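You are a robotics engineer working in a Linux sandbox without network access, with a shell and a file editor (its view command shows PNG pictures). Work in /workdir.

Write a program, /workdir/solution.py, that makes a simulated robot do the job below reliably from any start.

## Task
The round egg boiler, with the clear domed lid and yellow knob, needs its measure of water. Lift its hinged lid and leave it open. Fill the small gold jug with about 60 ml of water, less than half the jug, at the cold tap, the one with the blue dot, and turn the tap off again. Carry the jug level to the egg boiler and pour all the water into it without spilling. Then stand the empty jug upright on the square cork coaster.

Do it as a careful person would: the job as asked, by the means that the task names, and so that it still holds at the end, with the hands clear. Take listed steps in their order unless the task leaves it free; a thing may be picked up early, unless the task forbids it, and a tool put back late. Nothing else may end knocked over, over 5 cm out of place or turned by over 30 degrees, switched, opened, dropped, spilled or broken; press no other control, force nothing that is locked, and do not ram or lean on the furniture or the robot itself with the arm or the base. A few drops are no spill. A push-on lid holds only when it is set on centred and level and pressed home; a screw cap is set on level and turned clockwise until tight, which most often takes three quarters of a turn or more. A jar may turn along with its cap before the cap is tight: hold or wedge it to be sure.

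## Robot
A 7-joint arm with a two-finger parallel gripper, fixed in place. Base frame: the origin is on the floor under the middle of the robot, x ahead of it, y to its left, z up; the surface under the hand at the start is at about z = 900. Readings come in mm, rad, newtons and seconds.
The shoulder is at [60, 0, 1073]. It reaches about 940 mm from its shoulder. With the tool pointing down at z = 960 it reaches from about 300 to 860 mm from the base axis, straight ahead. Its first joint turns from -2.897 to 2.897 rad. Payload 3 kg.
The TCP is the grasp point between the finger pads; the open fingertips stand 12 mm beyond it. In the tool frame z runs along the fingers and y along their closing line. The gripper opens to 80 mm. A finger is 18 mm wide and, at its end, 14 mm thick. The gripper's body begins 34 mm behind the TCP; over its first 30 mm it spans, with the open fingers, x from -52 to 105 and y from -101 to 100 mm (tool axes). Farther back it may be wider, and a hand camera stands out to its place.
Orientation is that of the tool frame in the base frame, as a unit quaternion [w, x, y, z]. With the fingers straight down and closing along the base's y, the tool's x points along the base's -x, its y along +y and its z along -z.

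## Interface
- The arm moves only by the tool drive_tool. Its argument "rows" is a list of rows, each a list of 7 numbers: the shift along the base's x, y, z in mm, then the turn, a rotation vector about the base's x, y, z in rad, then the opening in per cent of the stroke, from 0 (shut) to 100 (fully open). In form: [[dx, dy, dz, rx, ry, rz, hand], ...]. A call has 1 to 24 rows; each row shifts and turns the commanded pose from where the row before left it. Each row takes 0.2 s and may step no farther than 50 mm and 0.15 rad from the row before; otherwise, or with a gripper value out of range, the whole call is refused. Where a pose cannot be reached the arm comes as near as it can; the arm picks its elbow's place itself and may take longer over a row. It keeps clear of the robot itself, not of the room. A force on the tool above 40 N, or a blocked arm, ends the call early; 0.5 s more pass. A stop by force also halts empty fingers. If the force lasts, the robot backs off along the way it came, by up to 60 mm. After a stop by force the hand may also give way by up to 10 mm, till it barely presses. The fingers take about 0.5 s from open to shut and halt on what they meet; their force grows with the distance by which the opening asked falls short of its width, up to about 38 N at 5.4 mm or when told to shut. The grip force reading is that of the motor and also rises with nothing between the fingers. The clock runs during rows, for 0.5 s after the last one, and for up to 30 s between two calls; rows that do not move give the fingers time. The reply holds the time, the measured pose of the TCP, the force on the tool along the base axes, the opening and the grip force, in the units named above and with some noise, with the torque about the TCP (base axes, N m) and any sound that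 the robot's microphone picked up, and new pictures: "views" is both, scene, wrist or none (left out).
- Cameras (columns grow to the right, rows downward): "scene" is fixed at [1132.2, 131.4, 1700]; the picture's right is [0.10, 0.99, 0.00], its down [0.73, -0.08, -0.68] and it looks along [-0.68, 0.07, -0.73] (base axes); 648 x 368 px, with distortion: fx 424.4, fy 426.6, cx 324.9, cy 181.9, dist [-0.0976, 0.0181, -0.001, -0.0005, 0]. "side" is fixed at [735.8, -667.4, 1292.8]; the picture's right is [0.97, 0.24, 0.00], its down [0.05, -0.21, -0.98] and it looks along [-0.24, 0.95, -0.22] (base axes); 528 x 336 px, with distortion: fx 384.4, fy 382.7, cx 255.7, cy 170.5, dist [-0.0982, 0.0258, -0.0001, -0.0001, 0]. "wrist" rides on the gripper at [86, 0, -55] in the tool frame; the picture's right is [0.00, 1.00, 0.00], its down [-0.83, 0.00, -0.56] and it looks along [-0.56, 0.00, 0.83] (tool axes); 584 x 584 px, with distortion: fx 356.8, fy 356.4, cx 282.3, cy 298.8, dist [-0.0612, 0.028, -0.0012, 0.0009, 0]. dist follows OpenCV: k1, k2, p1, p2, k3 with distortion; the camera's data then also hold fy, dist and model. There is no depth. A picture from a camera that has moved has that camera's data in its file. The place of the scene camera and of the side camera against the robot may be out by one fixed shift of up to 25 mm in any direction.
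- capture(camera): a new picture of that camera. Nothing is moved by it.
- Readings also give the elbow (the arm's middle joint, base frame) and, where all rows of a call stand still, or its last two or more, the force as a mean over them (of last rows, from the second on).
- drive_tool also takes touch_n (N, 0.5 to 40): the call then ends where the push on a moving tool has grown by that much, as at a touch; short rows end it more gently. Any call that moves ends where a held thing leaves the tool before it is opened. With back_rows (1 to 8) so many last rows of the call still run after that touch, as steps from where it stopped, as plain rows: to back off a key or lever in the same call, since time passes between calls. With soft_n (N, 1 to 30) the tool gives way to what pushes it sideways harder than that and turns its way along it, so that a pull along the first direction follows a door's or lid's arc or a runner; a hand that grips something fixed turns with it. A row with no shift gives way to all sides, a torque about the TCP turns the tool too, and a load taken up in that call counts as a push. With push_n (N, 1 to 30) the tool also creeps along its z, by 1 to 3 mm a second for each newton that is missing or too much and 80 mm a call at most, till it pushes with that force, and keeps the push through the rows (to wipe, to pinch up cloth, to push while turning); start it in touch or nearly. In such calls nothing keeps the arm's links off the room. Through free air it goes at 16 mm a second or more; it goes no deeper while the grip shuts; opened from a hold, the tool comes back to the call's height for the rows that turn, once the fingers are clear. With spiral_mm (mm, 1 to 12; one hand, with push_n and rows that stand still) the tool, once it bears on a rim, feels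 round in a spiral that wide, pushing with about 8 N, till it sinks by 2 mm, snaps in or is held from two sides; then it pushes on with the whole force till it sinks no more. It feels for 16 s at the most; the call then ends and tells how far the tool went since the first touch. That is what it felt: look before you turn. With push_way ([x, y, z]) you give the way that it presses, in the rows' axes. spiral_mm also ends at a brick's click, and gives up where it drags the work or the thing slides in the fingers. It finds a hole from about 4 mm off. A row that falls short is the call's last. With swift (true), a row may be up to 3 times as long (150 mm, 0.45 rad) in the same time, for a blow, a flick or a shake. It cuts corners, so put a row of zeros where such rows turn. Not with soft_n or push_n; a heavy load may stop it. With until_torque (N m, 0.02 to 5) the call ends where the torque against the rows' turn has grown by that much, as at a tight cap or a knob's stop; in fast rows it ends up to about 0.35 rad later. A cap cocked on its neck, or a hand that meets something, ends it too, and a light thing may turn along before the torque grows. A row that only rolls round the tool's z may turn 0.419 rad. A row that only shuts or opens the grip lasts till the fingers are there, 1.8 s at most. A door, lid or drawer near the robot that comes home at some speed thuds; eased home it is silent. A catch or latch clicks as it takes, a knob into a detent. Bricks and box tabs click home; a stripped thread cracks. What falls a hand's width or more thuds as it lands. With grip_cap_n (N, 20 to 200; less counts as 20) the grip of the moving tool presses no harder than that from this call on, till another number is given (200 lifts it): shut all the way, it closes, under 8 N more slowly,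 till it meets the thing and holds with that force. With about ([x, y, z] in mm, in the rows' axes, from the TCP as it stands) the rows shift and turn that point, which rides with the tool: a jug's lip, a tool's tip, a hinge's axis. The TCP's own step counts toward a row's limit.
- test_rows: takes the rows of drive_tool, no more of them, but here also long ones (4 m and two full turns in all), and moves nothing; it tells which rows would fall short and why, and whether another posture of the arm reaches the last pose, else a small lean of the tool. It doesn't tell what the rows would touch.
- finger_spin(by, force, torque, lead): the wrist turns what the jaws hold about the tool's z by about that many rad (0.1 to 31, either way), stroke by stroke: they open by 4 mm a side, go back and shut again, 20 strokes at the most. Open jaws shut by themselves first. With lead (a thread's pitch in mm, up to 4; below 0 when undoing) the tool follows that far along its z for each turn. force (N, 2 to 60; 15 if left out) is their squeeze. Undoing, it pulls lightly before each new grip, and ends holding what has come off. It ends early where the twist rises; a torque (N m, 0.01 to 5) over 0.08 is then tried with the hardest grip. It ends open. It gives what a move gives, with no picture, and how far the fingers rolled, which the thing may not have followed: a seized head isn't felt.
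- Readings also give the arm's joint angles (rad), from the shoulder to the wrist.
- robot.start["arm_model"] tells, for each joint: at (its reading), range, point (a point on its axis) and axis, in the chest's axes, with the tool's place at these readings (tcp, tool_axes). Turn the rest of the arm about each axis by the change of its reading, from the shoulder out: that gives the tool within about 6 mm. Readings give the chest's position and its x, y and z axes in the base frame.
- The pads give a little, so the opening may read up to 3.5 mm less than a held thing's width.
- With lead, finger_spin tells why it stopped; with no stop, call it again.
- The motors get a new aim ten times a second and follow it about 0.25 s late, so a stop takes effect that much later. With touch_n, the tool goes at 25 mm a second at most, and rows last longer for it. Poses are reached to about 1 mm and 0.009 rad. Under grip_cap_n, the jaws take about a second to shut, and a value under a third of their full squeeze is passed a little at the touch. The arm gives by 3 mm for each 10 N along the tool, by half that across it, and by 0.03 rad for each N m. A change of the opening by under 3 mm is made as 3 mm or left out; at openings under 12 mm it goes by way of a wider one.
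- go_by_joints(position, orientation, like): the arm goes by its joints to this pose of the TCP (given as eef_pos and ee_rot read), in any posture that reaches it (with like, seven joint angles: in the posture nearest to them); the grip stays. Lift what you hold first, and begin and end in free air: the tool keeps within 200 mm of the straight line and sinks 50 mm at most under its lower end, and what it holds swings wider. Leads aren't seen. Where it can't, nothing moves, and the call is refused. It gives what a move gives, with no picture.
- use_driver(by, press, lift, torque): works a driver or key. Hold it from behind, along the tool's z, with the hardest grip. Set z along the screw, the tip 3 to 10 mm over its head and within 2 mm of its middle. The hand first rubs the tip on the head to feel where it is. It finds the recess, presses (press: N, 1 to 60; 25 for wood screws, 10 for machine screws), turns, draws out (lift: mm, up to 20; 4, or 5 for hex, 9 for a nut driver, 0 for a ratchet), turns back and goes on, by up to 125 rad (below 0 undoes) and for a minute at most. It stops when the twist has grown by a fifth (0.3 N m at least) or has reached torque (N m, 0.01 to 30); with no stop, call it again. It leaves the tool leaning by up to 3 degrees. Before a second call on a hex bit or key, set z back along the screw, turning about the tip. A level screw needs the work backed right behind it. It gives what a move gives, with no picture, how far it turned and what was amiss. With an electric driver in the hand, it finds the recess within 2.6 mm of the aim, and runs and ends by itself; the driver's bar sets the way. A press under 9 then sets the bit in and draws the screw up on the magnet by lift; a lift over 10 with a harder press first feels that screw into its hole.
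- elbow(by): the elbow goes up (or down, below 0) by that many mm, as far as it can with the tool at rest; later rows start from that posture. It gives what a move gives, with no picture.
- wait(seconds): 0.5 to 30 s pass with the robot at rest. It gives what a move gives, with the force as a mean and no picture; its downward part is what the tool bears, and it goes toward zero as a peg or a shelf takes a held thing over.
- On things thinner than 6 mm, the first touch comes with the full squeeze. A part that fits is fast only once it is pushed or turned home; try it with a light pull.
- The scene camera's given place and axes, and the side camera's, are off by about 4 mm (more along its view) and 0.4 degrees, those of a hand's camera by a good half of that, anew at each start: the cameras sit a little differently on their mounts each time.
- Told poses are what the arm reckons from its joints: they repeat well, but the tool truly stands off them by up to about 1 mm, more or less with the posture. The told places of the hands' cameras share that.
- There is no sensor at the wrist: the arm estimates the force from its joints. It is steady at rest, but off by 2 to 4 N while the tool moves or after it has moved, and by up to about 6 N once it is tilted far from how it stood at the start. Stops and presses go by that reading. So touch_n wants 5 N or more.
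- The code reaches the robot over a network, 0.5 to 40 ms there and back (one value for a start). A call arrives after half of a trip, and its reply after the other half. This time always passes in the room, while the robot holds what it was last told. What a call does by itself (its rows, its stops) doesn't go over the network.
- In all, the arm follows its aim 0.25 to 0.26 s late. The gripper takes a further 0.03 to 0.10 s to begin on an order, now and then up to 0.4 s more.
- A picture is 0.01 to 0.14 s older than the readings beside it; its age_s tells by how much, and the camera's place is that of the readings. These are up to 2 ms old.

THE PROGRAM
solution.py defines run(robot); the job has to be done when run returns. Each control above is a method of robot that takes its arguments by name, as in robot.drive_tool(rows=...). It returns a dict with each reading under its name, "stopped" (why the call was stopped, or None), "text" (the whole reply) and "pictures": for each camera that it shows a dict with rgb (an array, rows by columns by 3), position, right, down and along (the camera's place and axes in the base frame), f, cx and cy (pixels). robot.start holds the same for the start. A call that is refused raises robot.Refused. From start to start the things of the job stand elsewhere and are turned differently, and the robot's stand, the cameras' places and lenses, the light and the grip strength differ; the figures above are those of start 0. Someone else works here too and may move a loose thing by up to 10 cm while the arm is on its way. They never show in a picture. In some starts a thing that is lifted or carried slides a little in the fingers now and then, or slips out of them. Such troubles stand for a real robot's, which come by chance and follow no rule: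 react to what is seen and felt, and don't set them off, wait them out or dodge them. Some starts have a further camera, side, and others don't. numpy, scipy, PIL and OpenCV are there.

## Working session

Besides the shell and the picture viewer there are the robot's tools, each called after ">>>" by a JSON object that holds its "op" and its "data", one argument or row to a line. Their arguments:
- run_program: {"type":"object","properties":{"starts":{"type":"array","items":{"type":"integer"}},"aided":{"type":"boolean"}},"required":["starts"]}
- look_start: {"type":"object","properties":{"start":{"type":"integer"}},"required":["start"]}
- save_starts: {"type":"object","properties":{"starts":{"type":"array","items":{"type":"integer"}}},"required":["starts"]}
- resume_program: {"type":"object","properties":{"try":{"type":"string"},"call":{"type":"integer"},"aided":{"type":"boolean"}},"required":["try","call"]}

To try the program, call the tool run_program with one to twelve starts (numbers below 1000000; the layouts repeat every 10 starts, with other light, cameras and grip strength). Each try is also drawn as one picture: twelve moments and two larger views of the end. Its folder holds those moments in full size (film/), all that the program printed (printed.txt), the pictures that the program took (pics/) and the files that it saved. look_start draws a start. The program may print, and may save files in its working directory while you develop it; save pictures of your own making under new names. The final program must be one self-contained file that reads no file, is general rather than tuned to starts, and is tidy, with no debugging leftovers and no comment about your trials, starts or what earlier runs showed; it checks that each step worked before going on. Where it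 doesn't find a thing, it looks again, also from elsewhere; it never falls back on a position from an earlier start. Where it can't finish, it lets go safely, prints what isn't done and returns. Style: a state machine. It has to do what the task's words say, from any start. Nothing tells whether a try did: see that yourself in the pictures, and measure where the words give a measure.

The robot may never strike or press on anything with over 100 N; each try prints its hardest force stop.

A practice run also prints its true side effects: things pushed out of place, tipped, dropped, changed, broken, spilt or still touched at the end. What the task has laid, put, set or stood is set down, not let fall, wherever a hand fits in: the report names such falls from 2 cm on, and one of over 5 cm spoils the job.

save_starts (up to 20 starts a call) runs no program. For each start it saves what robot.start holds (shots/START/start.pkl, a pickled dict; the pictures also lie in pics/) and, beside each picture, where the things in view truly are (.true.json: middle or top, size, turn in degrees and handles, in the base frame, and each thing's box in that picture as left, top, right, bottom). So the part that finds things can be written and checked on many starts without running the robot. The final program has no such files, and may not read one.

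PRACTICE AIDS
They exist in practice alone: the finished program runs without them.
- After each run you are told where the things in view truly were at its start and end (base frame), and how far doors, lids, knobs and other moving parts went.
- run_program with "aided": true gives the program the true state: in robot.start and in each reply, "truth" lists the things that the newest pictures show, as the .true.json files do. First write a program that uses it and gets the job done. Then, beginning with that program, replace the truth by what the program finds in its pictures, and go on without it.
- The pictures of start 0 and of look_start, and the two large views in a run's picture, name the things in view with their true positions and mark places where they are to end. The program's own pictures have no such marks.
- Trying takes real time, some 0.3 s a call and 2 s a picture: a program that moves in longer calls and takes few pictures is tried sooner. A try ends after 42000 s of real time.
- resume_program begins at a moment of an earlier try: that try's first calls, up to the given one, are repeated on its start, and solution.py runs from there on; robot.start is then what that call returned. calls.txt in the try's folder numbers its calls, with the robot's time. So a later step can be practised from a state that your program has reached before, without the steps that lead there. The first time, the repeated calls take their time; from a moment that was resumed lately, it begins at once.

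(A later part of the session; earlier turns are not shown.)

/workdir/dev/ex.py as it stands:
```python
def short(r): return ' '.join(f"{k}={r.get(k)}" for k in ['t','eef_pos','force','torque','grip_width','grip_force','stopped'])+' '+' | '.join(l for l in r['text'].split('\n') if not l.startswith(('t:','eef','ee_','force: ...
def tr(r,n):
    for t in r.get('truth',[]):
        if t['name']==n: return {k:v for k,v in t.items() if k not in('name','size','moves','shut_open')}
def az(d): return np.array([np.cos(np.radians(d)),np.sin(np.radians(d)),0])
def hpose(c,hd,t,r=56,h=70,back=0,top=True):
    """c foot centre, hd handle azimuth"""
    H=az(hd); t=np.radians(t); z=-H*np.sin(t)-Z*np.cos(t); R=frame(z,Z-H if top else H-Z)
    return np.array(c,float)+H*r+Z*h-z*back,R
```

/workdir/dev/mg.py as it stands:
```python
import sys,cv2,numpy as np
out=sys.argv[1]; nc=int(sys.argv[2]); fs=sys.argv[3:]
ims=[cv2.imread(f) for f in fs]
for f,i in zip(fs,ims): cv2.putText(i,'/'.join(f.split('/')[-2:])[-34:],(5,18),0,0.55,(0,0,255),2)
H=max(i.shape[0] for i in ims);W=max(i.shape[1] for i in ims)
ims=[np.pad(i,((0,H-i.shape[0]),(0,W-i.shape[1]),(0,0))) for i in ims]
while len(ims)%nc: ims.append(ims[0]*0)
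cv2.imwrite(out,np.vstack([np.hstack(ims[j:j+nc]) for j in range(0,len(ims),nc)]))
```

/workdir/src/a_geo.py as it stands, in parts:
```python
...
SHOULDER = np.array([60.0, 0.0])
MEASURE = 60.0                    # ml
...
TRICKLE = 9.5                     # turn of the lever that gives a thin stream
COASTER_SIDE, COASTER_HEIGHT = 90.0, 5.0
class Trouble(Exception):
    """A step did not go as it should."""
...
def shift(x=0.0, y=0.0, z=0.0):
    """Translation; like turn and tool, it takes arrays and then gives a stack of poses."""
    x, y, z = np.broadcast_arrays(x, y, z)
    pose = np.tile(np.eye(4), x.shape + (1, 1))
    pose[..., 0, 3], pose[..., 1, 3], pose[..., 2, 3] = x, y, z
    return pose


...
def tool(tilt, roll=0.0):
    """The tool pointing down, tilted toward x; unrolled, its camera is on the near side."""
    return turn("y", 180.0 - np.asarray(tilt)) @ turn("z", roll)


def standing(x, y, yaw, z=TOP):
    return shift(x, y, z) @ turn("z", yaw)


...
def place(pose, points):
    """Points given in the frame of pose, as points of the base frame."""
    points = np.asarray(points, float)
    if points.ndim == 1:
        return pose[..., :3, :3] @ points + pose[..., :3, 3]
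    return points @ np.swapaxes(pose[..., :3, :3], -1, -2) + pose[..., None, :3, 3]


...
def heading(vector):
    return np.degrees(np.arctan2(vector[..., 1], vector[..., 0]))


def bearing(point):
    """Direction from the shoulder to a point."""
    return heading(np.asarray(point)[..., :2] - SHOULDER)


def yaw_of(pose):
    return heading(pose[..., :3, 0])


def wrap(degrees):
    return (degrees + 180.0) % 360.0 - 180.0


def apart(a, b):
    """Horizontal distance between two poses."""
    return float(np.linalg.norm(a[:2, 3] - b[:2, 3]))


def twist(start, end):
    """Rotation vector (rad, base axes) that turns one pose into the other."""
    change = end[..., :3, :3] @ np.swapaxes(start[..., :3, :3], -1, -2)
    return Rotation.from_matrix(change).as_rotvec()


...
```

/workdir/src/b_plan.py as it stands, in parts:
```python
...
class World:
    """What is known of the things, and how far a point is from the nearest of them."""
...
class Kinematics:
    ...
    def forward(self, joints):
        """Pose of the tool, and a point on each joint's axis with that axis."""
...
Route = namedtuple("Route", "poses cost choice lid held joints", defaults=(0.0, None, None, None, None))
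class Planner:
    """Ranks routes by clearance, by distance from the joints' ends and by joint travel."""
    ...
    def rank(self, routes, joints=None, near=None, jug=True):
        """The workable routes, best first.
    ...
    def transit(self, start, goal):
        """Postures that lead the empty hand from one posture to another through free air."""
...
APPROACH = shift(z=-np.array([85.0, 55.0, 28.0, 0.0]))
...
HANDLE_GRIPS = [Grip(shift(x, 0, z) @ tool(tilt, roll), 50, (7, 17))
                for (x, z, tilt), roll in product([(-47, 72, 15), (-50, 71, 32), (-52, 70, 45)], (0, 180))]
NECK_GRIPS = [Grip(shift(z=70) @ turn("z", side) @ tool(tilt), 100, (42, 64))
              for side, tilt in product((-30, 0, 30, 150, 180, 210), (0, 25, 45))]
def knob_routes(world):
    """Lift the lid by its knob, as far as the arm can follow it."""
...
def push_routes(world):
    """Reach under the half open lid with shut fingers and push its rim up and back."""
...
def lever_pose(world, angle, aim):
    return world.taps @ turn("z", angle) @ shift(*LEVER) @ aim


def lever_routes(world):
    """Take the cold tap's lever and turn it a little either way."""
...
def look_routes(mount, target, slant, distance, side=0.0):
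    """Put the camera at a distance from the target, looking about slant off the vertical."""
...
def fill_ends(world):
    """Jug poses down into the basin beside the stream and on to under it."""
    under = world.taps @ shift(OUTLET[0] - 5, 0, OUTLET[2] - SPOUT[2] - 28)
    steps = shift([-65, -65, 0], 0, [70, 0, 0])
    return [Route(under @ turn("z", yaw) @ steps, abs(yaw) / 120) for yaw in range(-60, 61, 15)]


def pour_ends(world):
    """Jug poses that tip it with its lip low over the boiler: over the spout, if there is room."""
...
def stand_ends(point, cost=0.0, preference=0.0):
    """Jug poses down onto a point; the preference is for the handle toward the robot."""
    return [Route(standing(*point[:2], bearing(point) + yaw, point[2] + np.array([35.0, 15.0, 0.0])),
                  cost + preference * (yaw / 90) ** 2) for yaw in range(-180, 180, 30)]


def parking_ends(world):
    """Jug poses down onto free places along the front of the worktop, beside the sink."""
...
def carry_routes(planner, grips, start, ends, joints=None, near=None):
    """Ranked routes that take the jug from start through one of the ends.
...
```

```bash
cd /workdir; cat > src/c_arm.py <<'E'
# ---------------------------------------------------------------------------- the arm

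class Arm:
    """Moves the tool and keeps track of the pose that it has been told."""

    ROW_TIME, ROWS_A_CALL = 0.2, 24

    def __init__(self, robot, planner):
        self.robot, self.planner = robot, planner
        self.reply = robot.start
        self.pose = self.measured
        self.opening = 100.0 * min(1.0, self.width / 80.0)

    @property
    def measured(self):
        w, x, y, z = self.reply["ee_rot"]
        pose = shift(*self.reply["eef_pos"])
        pose[:3, :3] = Rotation.from_quat([x, y, z, w]).as_matrix()
        return pose

    @property
    def joints(self):
        return np.array(self.reply["joint angles"])

    @property
    def width(self):
        return self.reply["grip_width"]

    @property
    def time(self):
        return self.reply["t"]

    def follow(self, poses, speed=180.0, spin=38.0, **options):
        """Straight moves through the poses, a repeated pose being a pause; False if stopped."""
        rows, goals, last = [], [], self.pose
        for pose in poses:
            step, swing = pose[:3, 3] - last[:3, 3], twist(last, pose)
            seconds = max(np.linalg.norm(step) / speed, np.degrees(np.linalg.norm(swing)) / spin)
            count = max(1, int(np.ceil(seconds / self.ROW_TIME)))
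            for share in np.arange(1, count + 1) / count:
                goal = shift(*(last[:3, 3] + share * step))
                goal[:3, :3] = Rotation.from_rotvec(share * swing).as_matrix() @ last[:3, :3]
                goals.append(goal)
                rows.append(np.r_[step / count, swing / count, self.opening].tolist())
            last = pose
        for first in range(0, len(rows), self.ROWS_A_CALL):
            batch = rows[first:first + self.ROWS_A_CALL]
            self.reply = self.robot.drive_tool(rows=batch, **options)
            if not self._arrived(goals[first + len(batch) - 1]):
                return False
        return True

    def move(self, poses, **options):
        if not self.follow(poses, **options):
            raise Trouble(f"the arm did not get there ({self.reply['stopped'] or 'out of reach'})")

    def _arrived(self, goal):
        measured = self.measured
        there = (not self.reply["stopped"] and np.linalg.norm(measured[:3, 3] - goal[:3, 3]) < 6
                 and np.linalg.norm(twist(measured, goal)) < 0.06)
        self.pose = goal if there else measured
        return there

    def go(self, joints):
        """Take the empty hand through free air to a posture."""
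        stops = self.planner.transit(self.joints, joints)
        for start, end in zip(stops, stops[1:]):
            count = int(np.ceil(max(np.abs(end - start) / [0.9, 0.7, 0.9, 0.7, 1.2, 0.9, 3.0])))
            for posture in np.linspace(start, end, count + 1)[1:]:
                goal = self.planner.model.forward(posture[None])[0][0]
                x, y, z, w = Rotation.from_matrix(goal[:3, :3]).as_quat().tolist()
                self.reply = self.robot.go_by_joints(position=goal[:3, 3].tolist(),
                                                     orientation=[w, x, y, z], like=posture.tolist())
                if not self._arrived(goal):
                    raise Trouble("the arm was stopped on its way")

    def open(self, opening):
        if opening != self.opening:
            self.opening = opening
            self.follow([self.pose] * 2)

    def shut(self, force=200):
        """Shut the fingers and give the width of what they hold."""
        self.opening = 0
        self.follow([self.pose] * 3, grip_cap_n=force)
        return self.width

    def back_off(self, distance=85.0):
        self.move([self.pose @ shift(z=-distance)], speed=120)

    def load(self):
        """Downward force on the resting tool, as ml of water, and when it was read."""
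        self.reply = self.robot.wait(seconds=0.5)
        return self.time - 0.4, -self.reply["mean force"][2] / 0.00981

    def picture(self):
        return self.robot.capture(camera="wrist")["pictures"]["wrist"]


E
cat > src/d_eyes_truth.py <<'E'
class Eyes:
    def __init__(self, arm, world):
        self.arm, self.world = arm, world
        p = arm.robot.start["pictures"]["wrist"]
        cam = shift(*p["position"]); cam[:3, :3] = Rotation.from_matrix(np.array([p["right"], p["down"], p["along"]]).T).as_matrix()
        self.mount = np.linalg.inv(arm.pose) @ cam
        self.T = {}
        self.note(arm.robot.start)

    def note(self, r):
        for t in r.get("truth", []): self.T[t["name"]] = t

    def snap(self, tag):
        self.arm.picture(); DBG.tag(tag); self.note(DBG.last)
        self.fresh = {t["name"] for t in DBG.last.get("truth", [])}

    def update(self):
        w, T = self.world, self.T
        if "cold tap" in T:
            t = T["cold tap"]; w.taps = standing(*t["pivot"][:2], 45 * round((heading(np.subtract(t["pivot"], t["handles"][0])) - t["now"]) / 45))
        if "gilt cream jug" in T:
            j = T["gilt cream jug"]; w.jug = standing(*j["centre"][:2], j["yaw"] + 180, j["foot_top_z"][0]) @ shift(17.5)
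        if "egg boiler lid" in T:
            l = T["egg boiler lid"]; w.boiler = standing(*l["pivot"][:2], heading(np.array(l["axis"])) - 90 + 0) @ shift(-90)
            if abs(wrap(yaw_of(w.boiler) - T["egg boiler"]["yaw"] - 90)) > 90: w.boiler = standing(*l["pivot"][:2], heading(np.array(l["axis"])) + 90) @ shift(-90)
        if "cork coaster" in T:
            c = T["cork coaster"]; w.coaster = standing(*c["centre"][:2], c["yaw"])

    def search(self):
        self.snap("survey"); self.update()

    def measure(self, name):
        self.snap(name)
        if name == "jug" and "gilt cream jug" not in self.fresh: return False
        keep = self.world.jug
        self.update()
        if name != "jug": self.world.jug = keep
        return True

    def lid_angle(self):
        self.snap("lid"); return self.T["egg boiler lid"]["now"]

    def unmoved(self, name):
        before = getattr(self.world, name); self.snap("near_" + name); keep = self.world.jug; self.update(); after = getattr(self.world, name)
        self.world.jug = keep; setattr(self.world, name, before)
        return apart(before, after) < 8

    def stream(self):
        self.snap("stream"); return self.T["cold tap"]["now"] > 4.5

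    def water_in_jug(self):
        self.snap("water"); return False


E
cat > src/e_job.py <<'E'
# ---------------------------------------------------------------------------- the job

class Job:
    """The state machine.  Each state does one step, checks it and gives the next state."""

    VISITS = 5                    # how often a state may be entered before the job is given up

    def __init__(self, robot):
        self.robot = robot
        self.world = World()
        self.planner = Planner(robot.start, self.world)
        self.arm = Arm(robot, self.planner)
        self.eyes = Eyes(self.arm, self.world)
        self.grip = None          # how the jug is held, while it is
        self.water = 0.0          # ml in the jug
        self.to_do = ["open the lid", "fill the jug", "pour the water", "stand the jug on the coaster"]

    def run(self):
        state, visits = self.survey, Counter()
        while state is not None:
            visits[state] += 1
            if visits[state] > self.VISITS:
                return self.give_up()
            try:
                state = state()
            except (Trouble, self.robot.Refused) as trouble:
                print(f"{state.__name__}: {trouble}")
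                self.recover()
        print("Done.")

    # ---- states

    def survey(self):
        world = self.world
        self.eyes.search()
        middle = bearing(self.arm.pose[:3, 3])
        for swing in (0, 35, -35, 70, -70):
            if all(thing is not None for thing in (world.taps, world.boiler, world.jug, world.coaster)) and swing:
                break
            pose = standing(*SHOULDER, np.clip(middle + swing, -125, 125)) @ shift(430, 0, 420) @ tool(8)
            self.arm.go(self.best([Route([pose])], "look over the worktop").joints)
            self.eyes.search()
        self.find("taps")
        return self.open_lid

    def open_lid(self):
        world, arm = self.world, self.arm
        if world.lid < 10:
            self.find("boiler")
            route = self.best(knob_routes(world), "lift the lid")
            self.approach(route, 60, "boiler")
            if not 18 < arm.shut(force=20) < 33:
                raise Trouble("missed the knob")
            arm.move(route.poses[len(APPROACH):-1], speed=60, spin=25)
            world.lid = route.choice
            arm.open(60)
            arm.move(route.poses[-1:], speed=120)
        else:
            route = self.best(push_routes(world), "push the lid up")
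            arm.open(0)
            arm.go(route.joints)
            arm.move(route.poses[:-1], speed=50, spin=20)
            world.lid = 90
            arm.move(route.poses[-1:], speed=120)
        self.look(place(world.boiler, (30, 0, 110)), 25, 380)
        world.lid = self.eyes.lid_angle()
        if world.lid < 80:
            return self.open_lid
        self.done("open the lid")
        return self.fetch_jug

    def fetch_jug(self):
        """Bring the jug to where its handle can be taken, if it does not stand so."""
        self.find("jug")
        if carry_routes(self.planner, HANDLE_GRIPS, self.world.jug, fill_ends(self.world)):
            return self.open_tap
        self.take_jug(NECK_GRIPS, parking_ends)
        self.set_jug_down(parking_ends(self.world))
        return self.fetch_jug

    def open_tap(self):
        self.turn_lever(max(TRICKLE, self.world.lever + 4))
        return self.fill_jug if self.eyes.stream() else self.open_tap

    def fill_jug(self):
        self.take_jug(HANDLE_GRIPS, fill_ends)
        _, beside, under = self.carry(fill_ends(self.world)) @ self.grip.pose
        self.arm.move([beside], speed=120)
        self.catch_water(beside, under)
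        self.arm.move([shift(z=70) @ beside], speed=120)
        self.set_jug_down(parking_ends(self.world))
        self.done("fill the jug")
        return self.shut_tap

    def shut_tap(self):
        self.turn_lever(0)
        if self.eyes.stream():
            return self.shut_tap
        return self.pour

    def pour(self):
        self.find("boiler")
        self.find("coaster")
        self.take_jug(HANDLE_GRIPS, pour_ends)
        tipping = self.carry(pour_ends(self.world)) @ self.grip.pose
        self.eyes.unmoved("boiler")
        self.arm.move(tipping[1:3], speed=80, spin=25)
        self.eyes.unmoved("boiler")
        self.arm.move(list(tipping[3:]) + [tipping[-1]] * 10, speed=60, spin=12)
        DBG.scene("poured")
        self.arm.move(tipping[-2::-1], speed=100, spin=30)
        self.water = 0.0
        self.done("pour the water")
        self.set_jug_down(stand_ends(place(self.world.coaster, (0, 0, COASTER_HEIGHT))))
        return self.check

    def check(self):
        self.find("jug")
        self.look(place(self.world.jug, (0, 0, 60)), 8, 240)
        self.eyes.water_in_jug()
        self.done("stand the jug on the coaster")
        return None

    # ---- parts of steps

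    def done(self, step):
        if step in self.to_do:
            self.to_do.remove(step)

    def best(self, routes, purpose):
        ranked = self.planner.rank(routes, near=self.arm.joints)
        if not ranked:
            raise Trouble(f"no way to {purpose}")
        return ranked[0]

    def look(self, target, slant, distance, side=0.0):
        self.arm.open(100)
        self.arm.go(self.best(look_routes(self.eyes.mount, target, slant, distance, side), "look").joints)

    def find(self, name):
        height, distance = {"taps": (150, 300), "boiler": (80, 360), "jug": (40, 300), "coaster": (0, 330)}[name]
        self.look(place(getattr(self.world, name), (0, 40 * (name == "taps"), height)), 20, distance)
        if not self.eyes.measure(name):
            raise Trouble(f"cannot see the {name}")

    def approach(self, route, opening, name):
        """Come to a grip in short steps, looking before each whether the thing is still there."""
        self.arm.open(opening)
        self.arm.go(route.joints)
        for pose in route.poses[:len(APPROACH)]:
            self.arm.move([pose], speed=70)
            if not self.eyes.unmoved(name):
                raise Trouble(f"the {name} has been moved")

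    def turn_lever(self, angle):
        world, arm = self.world, self.arm
        route = self.best(lever_routes(world), "reach the cold tap")
        arm.open(50)
        arm.go(route.joints)
        self.eyes.stream()
        arm.move(route.poses[:len(APPROACH)], speed=70)
        if not 7 < arm.shut(force=20) < 18:
            raise Trouble("missed the lever")
        if angle:
            arm.move(lever_pose(world, np.linspace(world.lever, angle, 4), route.choice), speed=15)
        else:
            arm.follow(lever_pose(world, np.linspace(world.lever, -6, 8), route.choice), speed=6, touch_n=8)
        world.lever = angle
        arm.open(50)
        arm.move([lever_pose(world, angle, route.choice) @ APPROACH[0]], speed=120)

    def take_jug(self, grips, ends):
        self.find("jug")
        routes = carry_routes(self.planner, grips, self.world.jug, ends(self.world), near=self.arm.joints)
        if not routes:
            raise Trouble("no way to take the jug")
        grip = routes[0].choice[0]
        self.approach(routes[0], grip.opening, "jug")
        if not grip.width[0] < self.arm.shut() < grip.width[1]:
            raise Trouble("missed the jug")
        self.grip, self.world.jug = grip, None

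    def carry(self, ends):
        """Carry the jug level to the beginning of the best of the ends, and give its poses."""
        start = self.arm.pose @ np.linalg.inv(self.grip.pose)
        routes = carry_routes(self.planner, [self.grip], start, ends, joints=self.arm.joints)
        if not routes:
            raise Trouble("no way to carry the jug")
        _, leg, end, what = routes[0].choice
        print("carry", what, routes[0].cost)
        self.arm.move(leg[1:2] @ self.grip.pose, speed=60)
        self.eyes.snap("lifted")
        self.arm.move(np.concatenate([leg[2:], end[:1]]) @ self.grip.pose, speed=140, spin=35)
        self.eyes.snap("carried")
        return end

    def catch_water(self, beside, under):
        """Hold the jug under the stream until the rise of its weight says that it has its measure."""
        arm = self.arm
        arm.move([under], speed=110)
        began, samples = arm.time - 0.4, []
        while True:
            samples.append(arm.load())
            if len(samples) >= 3:
                flow = np.polyfit(*np.transpose(samples), 1)[0]
                left = (MEASURE - self.water) / max(flow, 0.1) - (arm.time + 0.45 - began)
                if left < 1.2:
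                    break
                if arm.time - began > 8 and flow < 0.7:
                    arm.move([beside], speed=110)
                    raise Trouble("no water gets into the jug")
        pause = max(0, round(left / arm.ROW_TIME))
        self.water += flow * (arm.time + 0.45 + pause * arm.ROW_TIME - began)
        arm.move([under] * pause + [beside], speed=110)
        print("water", self.water, flow, len(samples))

    def set_jug_down(self, ends):
        arm, grip = self.arm, self.grip
        _, low, down = self.carry(ends)
        arm.move([low @ grip.pose], speed=60)
        self.eyes.snap("low")
        touched = not arm.follow([shift(z=-8) @ down @ grip.pose], speed=8, touch_n=6)
        print("down", touched, (arm.pose @ np.linalg.inv(grip.pose))[2, 3] - down[2, 3], arm.reply["force"])
        arm.open(grip.opening)
        self.grip, self.world.jug = None, down
        arm.back_off()

    # ---- when something goes wrong

    def recover(self):
        if self.grip is not None and self.arm.width > self.grip.width[0]:
            raise RuntimeError("holding")
        self.grip = None
        self.arm.open(max(self.arm.opening, 55))
        self.arm.back_off(60)

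    def give_up(self):
        print("Not done:", ", ".join(self.to_do))


def run(robot):
    Job(robot).run()
E
cat > src/z_dbg.py <<'E'


# ======================= development hooks =======================
import pickle, time, traceback
np.set_printoptions(precision=2, suppress=True, linewidth=200)
class DBG:
    last = None; n = 0; robot = None
    @classmethod
    def tag(c, tag):
        r = dict(c.last); r['tag'] = tag; r['world'] = dict(vars(c.job.world)) if hasattr(c, 'job') else None
        r['grip'] = c.job.grip.pose if hasattr(c, 'job') and c.job.grip else None
        pickle.dump(r, open(f'{c.n:03d}_{tag}.pkl', 'wb')); c.n += 1
    @classmethod
    def scene(c, tag):
        c.robot.capture(camera='scene'); c.tag(tag)
class Spy:
    def __init__(s, robot): s._r = robot; s.start = robot.start; s.Refused = robot.Refused
    def __getattr__(s, name):
        f = getattr(s._r, name)
        def call(**k):
            r = f(**k)
            if name == 'capture': DBG.last = r
            elif name in ('drive_tool', 'go_by_joints'):
                if r['stopped'] or 'out of reach' in r['text']: print('  !', r['t'], name, r['stopped'], [l for l in r['text'].split('\n') if 'reach' in l], r['force'])
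                if name == 'go_by_joints':
                    d = np.abs(np.array(r['joint angles']) - k['like']).max()
                    if d > 0.15: print('  ! posture off', r['t'], np.array(r['joint angles']), np.array(k['like']))
            return r
        return call
def _wrap(name):
    f = getattr(Job, name)
    def g(self, *a, **k):
        print(f'[{self.arm.time:6.1f}] {name}'); return f(self, *a, **k)
    g.__name__ = name; setattr(Job, name, g)
for _n in ('survey', 'open_lid', 'fetch_jug', 'open_tap', 'fill_jug', 'shut_tap', 'pour', 'check'): _wrap(_n)
def run(robot):
    DBG.robot = Spy(robot); DBG.job = Job(DBG.robot); DBG.job.run()
E
cat src/a_geo.py src/b_plan.py src/c_arm.py src/d_eyes_truth.py src/e_job.py src/z_dbg.py > solution.py; python3 -c "import solution"
```

```text
(no output)
```

>>> {"op": "run_program", "data": {
  "starts": [1],
  "aided": true
}}

```text
start 1: the program crashed; ended at 165 s after 126 calls; force stops 0; side effects: gilt cream jug tipped; spilled 56 ml or g; something was spilt; picture: runs/012_start1/film.png
truly, at the start (base frame, mm): egg boiler lid middle [365.0, 616.0, 1014.0], turned to -0.0 degrees (shut 0.0, open 95.0); gilt cream jug middle [468.0, 422.0, 943.0], turned -60.0 degrees; egg boiler middle [366.0, 612.0, 935.0], turned 12.0 degrees; cork coaster middle [316.0, 428.0, 902.0], turned -166.0 degrees; cold tap middle [100.0, 805.0, 1035.0], turned to 0.0 degrees (shut 0.0, open 90.0)
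truly, at the end (base frame, mm): egg boiler lid middle [337.0, 750.0, 1059.0], turned to 92.7 degrees (shut 0.0, open 95.0); gilt cream jug middle [428.0, 321.0, 925.0], turned -46.0 degrees; egg boiler middle [366.0, 612.0, 935.0], turned 12.0 degrees; cork coaster middle [316.0, 428.0, 902.0], turned -166.0 degrees; egg boiler switch middle [373.0, 518.0, 932.0], turned to 0.0 degrees (shut 0.0, open 18.0); soap drawer middle [451.0, 361.0, 767.0], slid to 0.0 (shut 0.0, open 180.0); egg boiler cord middle [409.0, 769.0, 934.0]
truly, parts that move: egg boiler lid turns from 0 (shut) to 95 (open) degrees: -0 at the start, -0 to 92.7 on the way, 92.7 at the end; cold tap turns from 0 (shut) to 90 (open) degrees: 0 at the start, 0 to 9.3 on the way, -0 at the end; hot tap turns from 0 (shut) to 90 (open) degrees: 0 at the start, 0 to 0 on the way, 0 at the end; third net curtain turns from -4 (shut) to 80 (open) degrees: -0 at the start, -0 to -0 on the way, -0 at the end; egg boiler switch turns from 0 (shut) to 18 (open) degrees: 0 at the start, 0 to 0 on the way, 0 at the end; soap drawer slides from 0 (shut) to 180 (open) mm: 0 at the start, 0 to 0 on the way, 0 at the end; round mirror turns from -25 (shut) to 15 (open) degrees: -0 at the start, -0 to -0 on the way, -0 at the end; washer programme dial turns from 0 (shut) to 225 (open) degrees: -0 at the start, -0 to -0 on the way, -0 at the end
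[   0.0] survey
[   6.3] open_lid
[  25.9] open_lid
  ! posture off 35.0 [ 1.6  -0.01 -0.78  2.25  1.67  0.87 -2.17] [ 1.91 -0.02 -1.08  2.25  1.66  0.86 -2.17]
[  45.6] fetch_jug
[  47.4] open_tap
[  64.5] fill_jug
carry None 3.590691453765449
water 60.02104597795201 5.583353114228086 9
carry None 4.381883116454235
  ! 111.5 drive_tool stopped in row 13: the force on the tool changed by as much as was asked; the commanded pose now lies on the row's line, as far along as the tool got [] [1.2, -0.2, -0.9]
down True -0.3321067888275593 [1.2, -0.2, -0.9]
[ 114.0] shut_tap
  ! 127.7 drive_tool stopped in row 18: the force on the tool changed by as much as was asked; the commanded pose now lies on the row's line, as far along as the tool got [] [3.2, -0.1, -0.3]
[ 130.8] pour
carry (45, 22, 0) 5.570939728580311
  ! 154.8 drive_tool stopped in row 7: the held thing left the tool; the commanded pose is now the measured one [] [0.7, 0.8, -1.9]
pour: the arm did not get there (stopped in row 7: the held thing left the tool; the commanded pose is now the measured one)
[ 157.3] pour
  ! posture off 160.3 [ 0.69  0.03  0.18  1.8   0.3   1.07 -0.54] [ 0.87  0.03  0.    1.8   0.3   1.07 -0.54]
Traceback (most recent call last):
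  File "solution.py", line 922, in run
    DBG.robot = Spy(robot); DBG.job = Job(DBG.robot); DBG.job.run()
                                                      ~~~~~~~~~~~^^
  File "solution.py", line 668, in run
    state = state()
  File "solution.py", line 918, in g
    print(f'[{self.arm.time:6.1f}] {name}'); return f(self, *a, **k)
                                                    ~^^^^^^^^^^^^^^^
  File "solution.py", line 747, in pour
    self.take_jug(HANDLE_GRIPS, pour_ends)
    ~~~~~~~~~~~~~^^^^^^^^^^^^^^^^^^^^^^^^^
  File "solution.py", line 816, in take_jug
    self.find("jug")
    ~~~~~~~~~^^^^^^^
  File "solution.py", line 785, in find
    self.look(place(getattr(self.world, name), (0, 40 * (name == "taps"), height)), 20, distance)
              ~~~~~^^^^^^^^^^^^^^^^^^^^^^^^^^^^^^^^^^^^^^^^^^^^^^^^^^^^^^^^^^^^^^^
  File "solution.py", line 83, in place
    return pose[..., :3, :3] @ points + pose[..., :3, 3]
           ~~~~^^^^^^^^^^^^^
TypeError: 'NoneType' object is not subscriptable
```

```bash
cd /workdir; ls runs/012_start1; tail -25 runs/012_start1/calls.txt | cut -c1-260; python3 - <<'E'
import pickle,glob
for f in sorted(glob.glob('runs/012_start1/*.pkl')):
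    r=pickle.load(open(f,'rb')); j=[t for t in r.get('truth',[]) if t['name']=='gilt cream jug']
    if r['grip'] is not None or 'jug' in f: print(f.split('/')[-1],j and {k:j[0][k] for k in('centre','yaw','tilt','foot_top_z')})
E
```

```text
000_survey.pkl
001_survey.pkl
002_taps.pkl
003_boiler.pkl
004_near_boiler.pkl
005_near_boiler.pkl
006_near_boiler.pkl
007_near_boiler.pkl
008_lid.pkl
009_lid.pkl
010_jug.pkl
011_stream.pkl
012_stream.pkl
013_jug.pkl
014_near_jug.pkl
015_near_jug.pkl
016_near_jug.pkl
017_near_jug.pkl
018_lifted.pkl
019_carried.pkl
020_lifted.pkl
021_carried.pkl
022_low.pkl
023_stream.pkl
024_stream.pkl
025_boiler.pkl
026_coaster.pkl
027_jug.pkl
028_near_jug.pkl
029_near_jug.pkl
030_near_jug.pkl
031_near_jug.pkl
032_boiler.pkl
033_coaster.pkl
calls.txt
film
film.png
pics
printed.txt
solution.py
102 136.9 s go_by_joints
103 136.9 s capture
104 138.2 s go_by_joints
105 138.2 s capture
106 145.1 s drive_tool
107 147.4 s go_by_joints
108 148.2 s drive_tool
109 148.2 s capture
110 149.3 s drive_tool
111 149.3 s capture
112 150.2 s drive_tool
113 150.2 s capture
114 151.2 s drive_tool
115 151.2 s capture
116 152.5 s drive_tool
117 154.8 s drive_tool
118 156.2 s drive_tool
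119 157.3 s drive_tool
120 158.4 s drive_tool
121 160.3 s go_by_joints
122 162.2 s go_by_joints
123 162.2 s capture
124 163.7 s go_by_joints
125 165.1 s go_by_joints
126 165.1 s capture
010_jug.pkl {'centre': [468.0, 422.0, 943.0], 'yaw': -60.0, 'tilt': 0, 'foot_top_z': [900.0, 986.0]}
013_jug.pkl {'centre': [468.0, 422.0, 943.0], 'yaw': -60.0, 'tilt': 0, 'foot_top_z': [900.0, 986.0]}
014_near_jug.pkl {'centre': [468.0, 422.0, 943.0], 'yaw': -60.0, 'tilt': 0, 'foot_top_z': [900.0, 986.0]}
015_near_jug.pkl {'centre': [468.0, 422.0, 943.0], 'yaw': -60.0, 'tilt': 0, 'foot_top_z': [900.0, 986.0]}
016_near_jug.pkl {'centre': [468.0, 422.0, 943.0], 'yaw': -60.0, 'tilt': 0, 'foot_top_z': [900.0, 986.0]}
017_near_jug.pkl {'centre': [468.0, 422.0, 943.0], 'yaw': -60.0, 'tilt': 0, 'foot_top_z': [900.0, 986.0]}
018_lifted.pkl {'centre': [468.0, 422.0, 1038.0], 'yaw': -61.0, 'tilt': 0, 'foot_top_z': [995.0, 1081.0]}
019_carried.pkl {'centre': [142.0, 605.0, 987.0], 'yaw': -61.0, 'tilt': 0, 'foot_top_z': [944.0, 1030.0]}
020_lifted.pkl {'centre': [142.0, 605.0, 1038.0], 'yaw': -61.0, 'tilt': 0, 'foot_top_z': [995.0, 1082.0]}
021_carried.pkl {'centre': [495.0, 390.0, 978.0], 'yaw': -108.0, 'tilt': 0, 'foot_top_z': [935.0, 1021.0]}
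022_low.pkl {'centre': [496.0, 390.0, 958.0], 'yaw': -108.0, 'tilt': 0, 'foot_top_z': [915.0, 1001.0]}
027_jug.pkl {'centre': [496.0, 390.0, 943.0], 'yaw': -108.0, 'tilt': 0, 'foot_top_z': [900.0, 986.0]}
028_near_jug.pkl {'centre': [496.0, 390.0, 943.0], 'yaw': -108.0, 'tilt': 0, 'foot_top_z': [900.0, 986.0]}
029_near_jug.pkl {'centre': [496.0, 390.0, 943.0], 'yaw': -108.0, 'tilt': 0, 'foot_top_z': [900.0, 986.0]}
030_near_jug.pkl {'centre': [496.0, 390.0, 943.0], 'yaw': -108.0, 'tilt': 0, 'foot_top_z': [900.0, 986.0]}
031_near_jug.pkl {'centre': [496.0, 390.0, 943.0], 'yaw': -108.0, 'tilt': 0, 'foot_top_z': [900.0, 986.0]}
```

View /workdir/runs/012_start1/film.png

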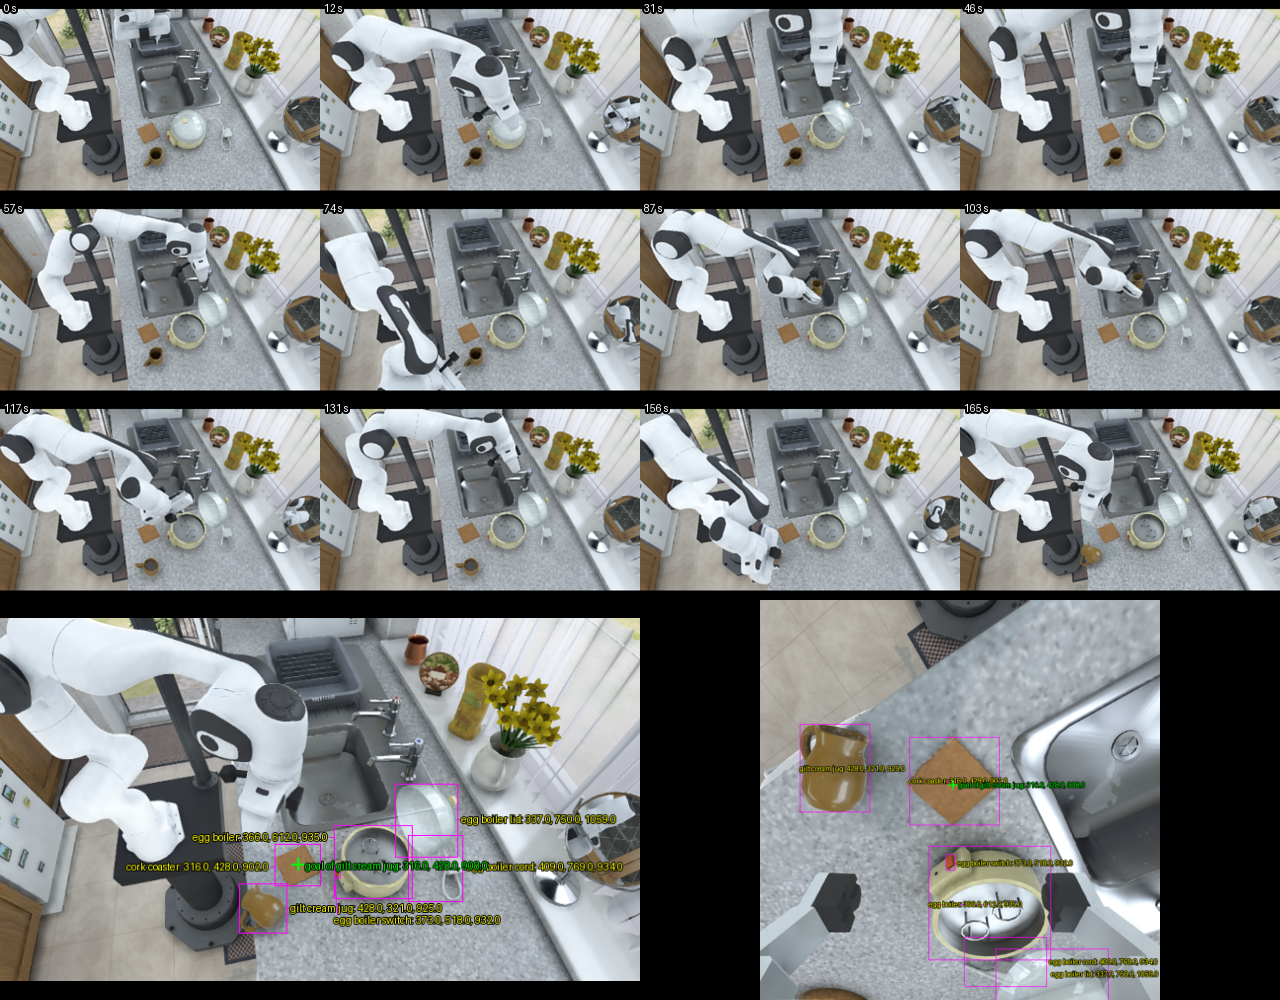

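```bash
cd /workdir; cat > dev/e10.py <<'E'
def run(robot):
    a=Arm(robot); a.hand=0; J='gilt cream jug'
    print(short(a.last)); print(tr(a.snap('g'),J))
    for i in range(8):
        a.move(a.p+[0,0,12],step=12); print(short(a.last)); print(tr(a.snap('u'),J))
        if a.last['stopped']: break
    for i in range(3):
        a.last=robot.wait(seconds=1); print(short(a.last)); print(tr(a.snap('u'),J) or tr(a.snap('s','scene'),J))
E
cat dev/base.py dev/kin.py dev/ex.py dev/e10.py > solution.py; head -3 runs/012_start1/calls.txt; ls runs/012_start1/pics | head
```

```text
1 0.1 s capture
2 2.7 s go_by_joints
3 2.7 s capture
000_scene.json
000_scene.png
000_side.json
000_side.png
000_wrist.json
000_wrist.png
001_wrist.json
001_wrist.png
003_wrist.json
003_wrist.png
```

>>> {"op": "resume_program", "data": {
  "try": "runs/012_start1",
  "call": 116,
  "aided": true
}}

```text
start 1: the program ran to its end; ended at 160 s after 15 calls; force stops 0; side effects: none; picture: runs/013_start1/film.png
truly, at the start (base frame, mm): egg boiler lid middle [365.0, 616.0, 1014.0], turned to -0.0 degrees (shut 0.0, open 95.0); gilt cream jug middle [468.0, 422.0, 943.0], turned -60.0 degrees; egg boiler middle [366.0, 612.0, 935.0], turned 12.0 degrees; cork coaster middle [316.0, 428.0, 902.0], turned -166.0 degrees; cold tap middle [100.0, 805.0, 1035.0], turned to 0.0 degrees (shut 0.0, open 90.0)
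truly, at the end (base frame, mm): egg boiler lid middle [337.0, 750.0, 1059.0], turned to 92.7 degrees (shut 0.0, open 95.0); gilt cream jug middle [490.0, 364.0, 943.0], turned -107.0 degrees; egg boiler middle [366.0, 612.0, 935.0], turned 12.0 degrees; cork coaster middle [316.0, 428.0, 902.0], turned -166.0 degrees; egg boiler switch middle [373.0, 518.0, 932.0], turned to 0.0 degrees (shut 0.0, open 18.0); soap drawer middle [451.0, 361.0, 767.0], slid to 0.0 (shut 0.0, open 180.0); washer programme dial middle [635.0, 307.0, 787.0], turned to -0.0 degrees (shut 0.0, open 225.0); egg boiler cord middle [409.0, 769.0, 934.0]
truly, parts that move: egg boiler lid turns from 0 (shut) to 95 (open) degrees: -0 at the start, -0 to 92.7 on the way, 92.7 at the end; cold tap turns from 0 (shut) to 90 (open) degrees: 0 at the start, 0 to 9.3 on the way, -0 at the end; hot tap turns from 0 (shut) to 90 (open) degrees: 0 at the start, 0 to 0 on the way, 0 at the end; third net curtain turns from -4 (shut) to 80 (open) degrees: -0 at the start, -0 to -0 on the way, -0 at the end; egg boiler switch turns from 0 (shut) to 18 (open) degrees: 0 at the start, 0 to 0 on the way, 0 at the end; soap drawer slides from 0 (shut) to 180 (open) mm: 0 at the start, 0 to 0 on the way, 0 at the end; round mirror turns from -25 (shut) to 15 (open) degrees: -0 at the start, -0 to -0 on the way, -0 at the end; washer programme dial turns from 0 (shut) to 225 (open) degrees: -0 at the start, -0 to -0 on the way, -0 at the end
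, 'foot_top_z': [923.0, 1009.0], 'handles': [[481.0, 345.0, 981.0]]}
t=154.8 eef_pos=[485.5, 359.2, 1006.7] force=[0.4, 0.9, -3.1] torque=[-0.12, 0.48, -0.1] grip_width=11.5 grip_force=44.1 stopped=None joint angles: [0.686, -0.019, 0.019, 2.402, 0.824, 0.389, -1.269]
{'centre': [495.0, 390.0, 978.0], 'yaw': -108.0, 'tilt': 0, 'foot_top_z': [935.0, 1021.0], 'handles': [[481.0, 346.0, 994.0]]}
STOP t: 155.8
eef_pos: [486.0, 359.3, 1018.4]
ee_rot: [0.224, -0.566, 0.777, 0.162]
force: [1.4, 0.3, -0.6]
torque: [-0.13, 0.26, 0.19]
grip_width: 0.0
grip_force: 34.3
joint angles: [0.681, -0.04, 0.019, 2.398, 0.791, 0.408, -1.236]
elbow: [112.8, 44.8, 1392.0]
joints allow a turn about the tool's z of: [3.316, -2.269]
chest position: [0.1, 0.1, 1073.0]
chest axes: [[1.0, 0.0, -0.0001], [0.0, 1.0, -0.0001], [0.0001, 0.0001, 1.0]]
stopped in row 1: the held thing left the tool; the commanded pose is now the measured one
t=155.8 eef_pos=[486.0, 359.3, 1018.4] force=[1.4, 0.3, -0.6] torque=[-0.13, 0.26, 0.19] grip_width=0.0 grip_force=34.3 stopped=stopped in row 1: the held thing left the tool; the commanded pose is now the measured one joint angles: [0.681, -0.04, 0.019, 2.398, 0.791, 0.408, -1.236] | stopped in row 1: the held thing left the tool; the commanded pose is now the measured one
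{'centre': [484.0, 346.0, 944.0], 'yaw': -111.0, 'tilt': 24, 'foot_top_z': [880.0, 1007.0], 'handles': [[468.0, 301.0, 939.0]]}
t=157.3 eef_pos=[485.8, 359.3, 1018.6] force=[1.4, 0.1, -0.4] torque=[-0.14, 0.17, 0.2] grip_width=0.0 grip_force=34.3 stopped=None mean force: [1.45, 0.21, -0.34] | joint angles: [0.681, -0.04, 0.019, 2.398, 0.791, 0.407, -1.236]
{'centre': [490.0, 364.0, 943.0], 'yaw': -107.0, 'tilt': 0, 'foot_top_z': [900.0, 986.0], 'handles': [[476.0, 320.0, 958.0]]}
t=158.9 eef_pos=[485.8, 359.3, 1018.6] force=[1.5, 0.2, -0.3] torque=[-0.16, 0.19, 0.19] grip_width=0.0 grip_force=34.4 stopped=None mean force: [1.46, 0.21, -0.35] | joint angles: [0.681, -0.04, 0.019, 2.398, 0.791, 0.407, -1.236]
{'centre': [490.0, 364.0, 943.0], 'yaw': -107.0, 'tilt': 0, 'foot_top_z': [900.0, 986.0], 'handles': [[476.0, 320.0, 958.0]]}
t=160.4 eef_pos=[485.8, 359.3, 1018.6] force=[1.5, 0.2, -0.4] torque=[-0.13, 0.18, 0.18] grip_width=0.0 grip_force=33.9 stopped=None mean force: [1.45, 0.19, -0.35] | joint angles: [0.681, -0.04, 0.019, 2.398, 0.791, 0.407, -1.236]
{'centre': [490.0, 364.0, 943.0], 'yaw': -107.0, 'tilt': 0, 'foot_top_z': [900.0, 986.0], 'handles': [[476.0, 320.0, 958.0]]}
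```

```bash
cd /workdir; grep -v "^t:\|^eef\|^ee_\|^force\|^torque\|^grip\|^joint\|^elbow\|^chest" runs/013_start1/printed.txt | cut -c1-230 | head -14; python3 dev/mg.py dev/m.png 4 runs/013_start1/v00[0-7]*.png
```

```text
t=152.5 eef_pos=[485.5, 359.3, 971.3] force=[1.8, 0.1, 0.3] torque=[-0.07, 0.19, 0.09] grip_width=11.5 grip_force=44.3 stopped=None mean force: [1.77, 0.23, 0.26] | joint angles: [0.695, 0.058, 0.03, 2.398, 0.974, 0.33, -1.412]
{'centre': [495.0, 390.0, 943.0], 'yaw': -108.0, 'tilt': 0, 'foot_top_z': [900.0, 986.0], 'handles': [[481.0, 346.0, 958.0]]}
t=153.3 eef_pos=[485.6, 358.8, 981.9] force=[1.1, 0.9, -1.8] torque=[-0.18, 0.31, 0.06] grip_width=11.5 grip_force=43.8 stopped=None joint angles: [0.693, 0.033, 0.024, 2.402, 0.918, 0.349, -1.361]
{'centre': [495.0, 389.0, 954.0], 'yaw': -108.0, 'tilt': 0, 'foot_top_z': [911.0, 997.0], 'handles': [[481.0, 345.0, 969.0]]}
t=154.0 eef_pos=[485.6, 359.3, 994.4] force=[1.6, 1.2, -2.7] torque=[-0.22, 0.39, -0.1] grip_width=11.5 grip_force=44.4 stopped=None joint angles: [0.689, 0.007, 0.021, 2.403, 0.869, 0.367, -1.312]
{'centre': [496.0, 389.0, 966.0], 'yaw': -108.0, 'tilt': 0, 'foot_top_z': [923.0, 1009.0], 'handles': [[481.0, 345.0, 981.0]]}
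t=154.8 eef_pos=[485.5, 359.2, 1006.7] force=[0.4, 0.9, -3.1] torque=[-0.12, 0.48, -0.1] grip_width=11.5 grip_force=44.1 stopped=None joint angles: [0.686, -0.019, 0.019, 2.402, 0.824, 0.389, -1.269]
{'centre': [495.0, 390.0, 978.0], 'yaw': -108.0, 'tilt': 0, 'foot_top_z': [935.0, 1021.0], 'handles': [[481.0, 346.0, 994.0]]}
STOP t: 155.8
stopped in row 1: the held thing left the tool; the commanded pose is now the measured one
t=155.8 eef_pos=[486.0, 359.3, 1018.4] force=[1.4, 0.3, -0.6] torque=[-0.13, 0.26, 0.19] grip_width=0.0 grip_force=34.3 stopped=stopped in row 1: the held thing left the tool; the commanded pose is now the measured one joint angle
{'centre': [484.0, 346.0, 944.0], 'yaw': -111.0, 'tilt': 24, 'foot_top_z': [880.0, 1007.0], 'handles': [[468.0, 301.0, 939.0]]}
t=157.3 eef_pos=[485.8, 359.3, 1018.6] force=[1.4, 0.1, -0.4] torque=[-0.14, 0.17, 0.2] grip_width=0.0 grip_force=34.3 stopped=None mean force: [1.45, 0.21, -0.34] | joint angles: [0.681, -0.04, 0.019, 2.398, 0.791, 0.407, -1.236]
{'centre': [490.0, 364.0, 943.0], 'yaw': -107.0, 'tilt': 0, 'foot_top_z': [900.0, 986.0], 'handles': [[476.0, 320.0, 958.0]]}
```

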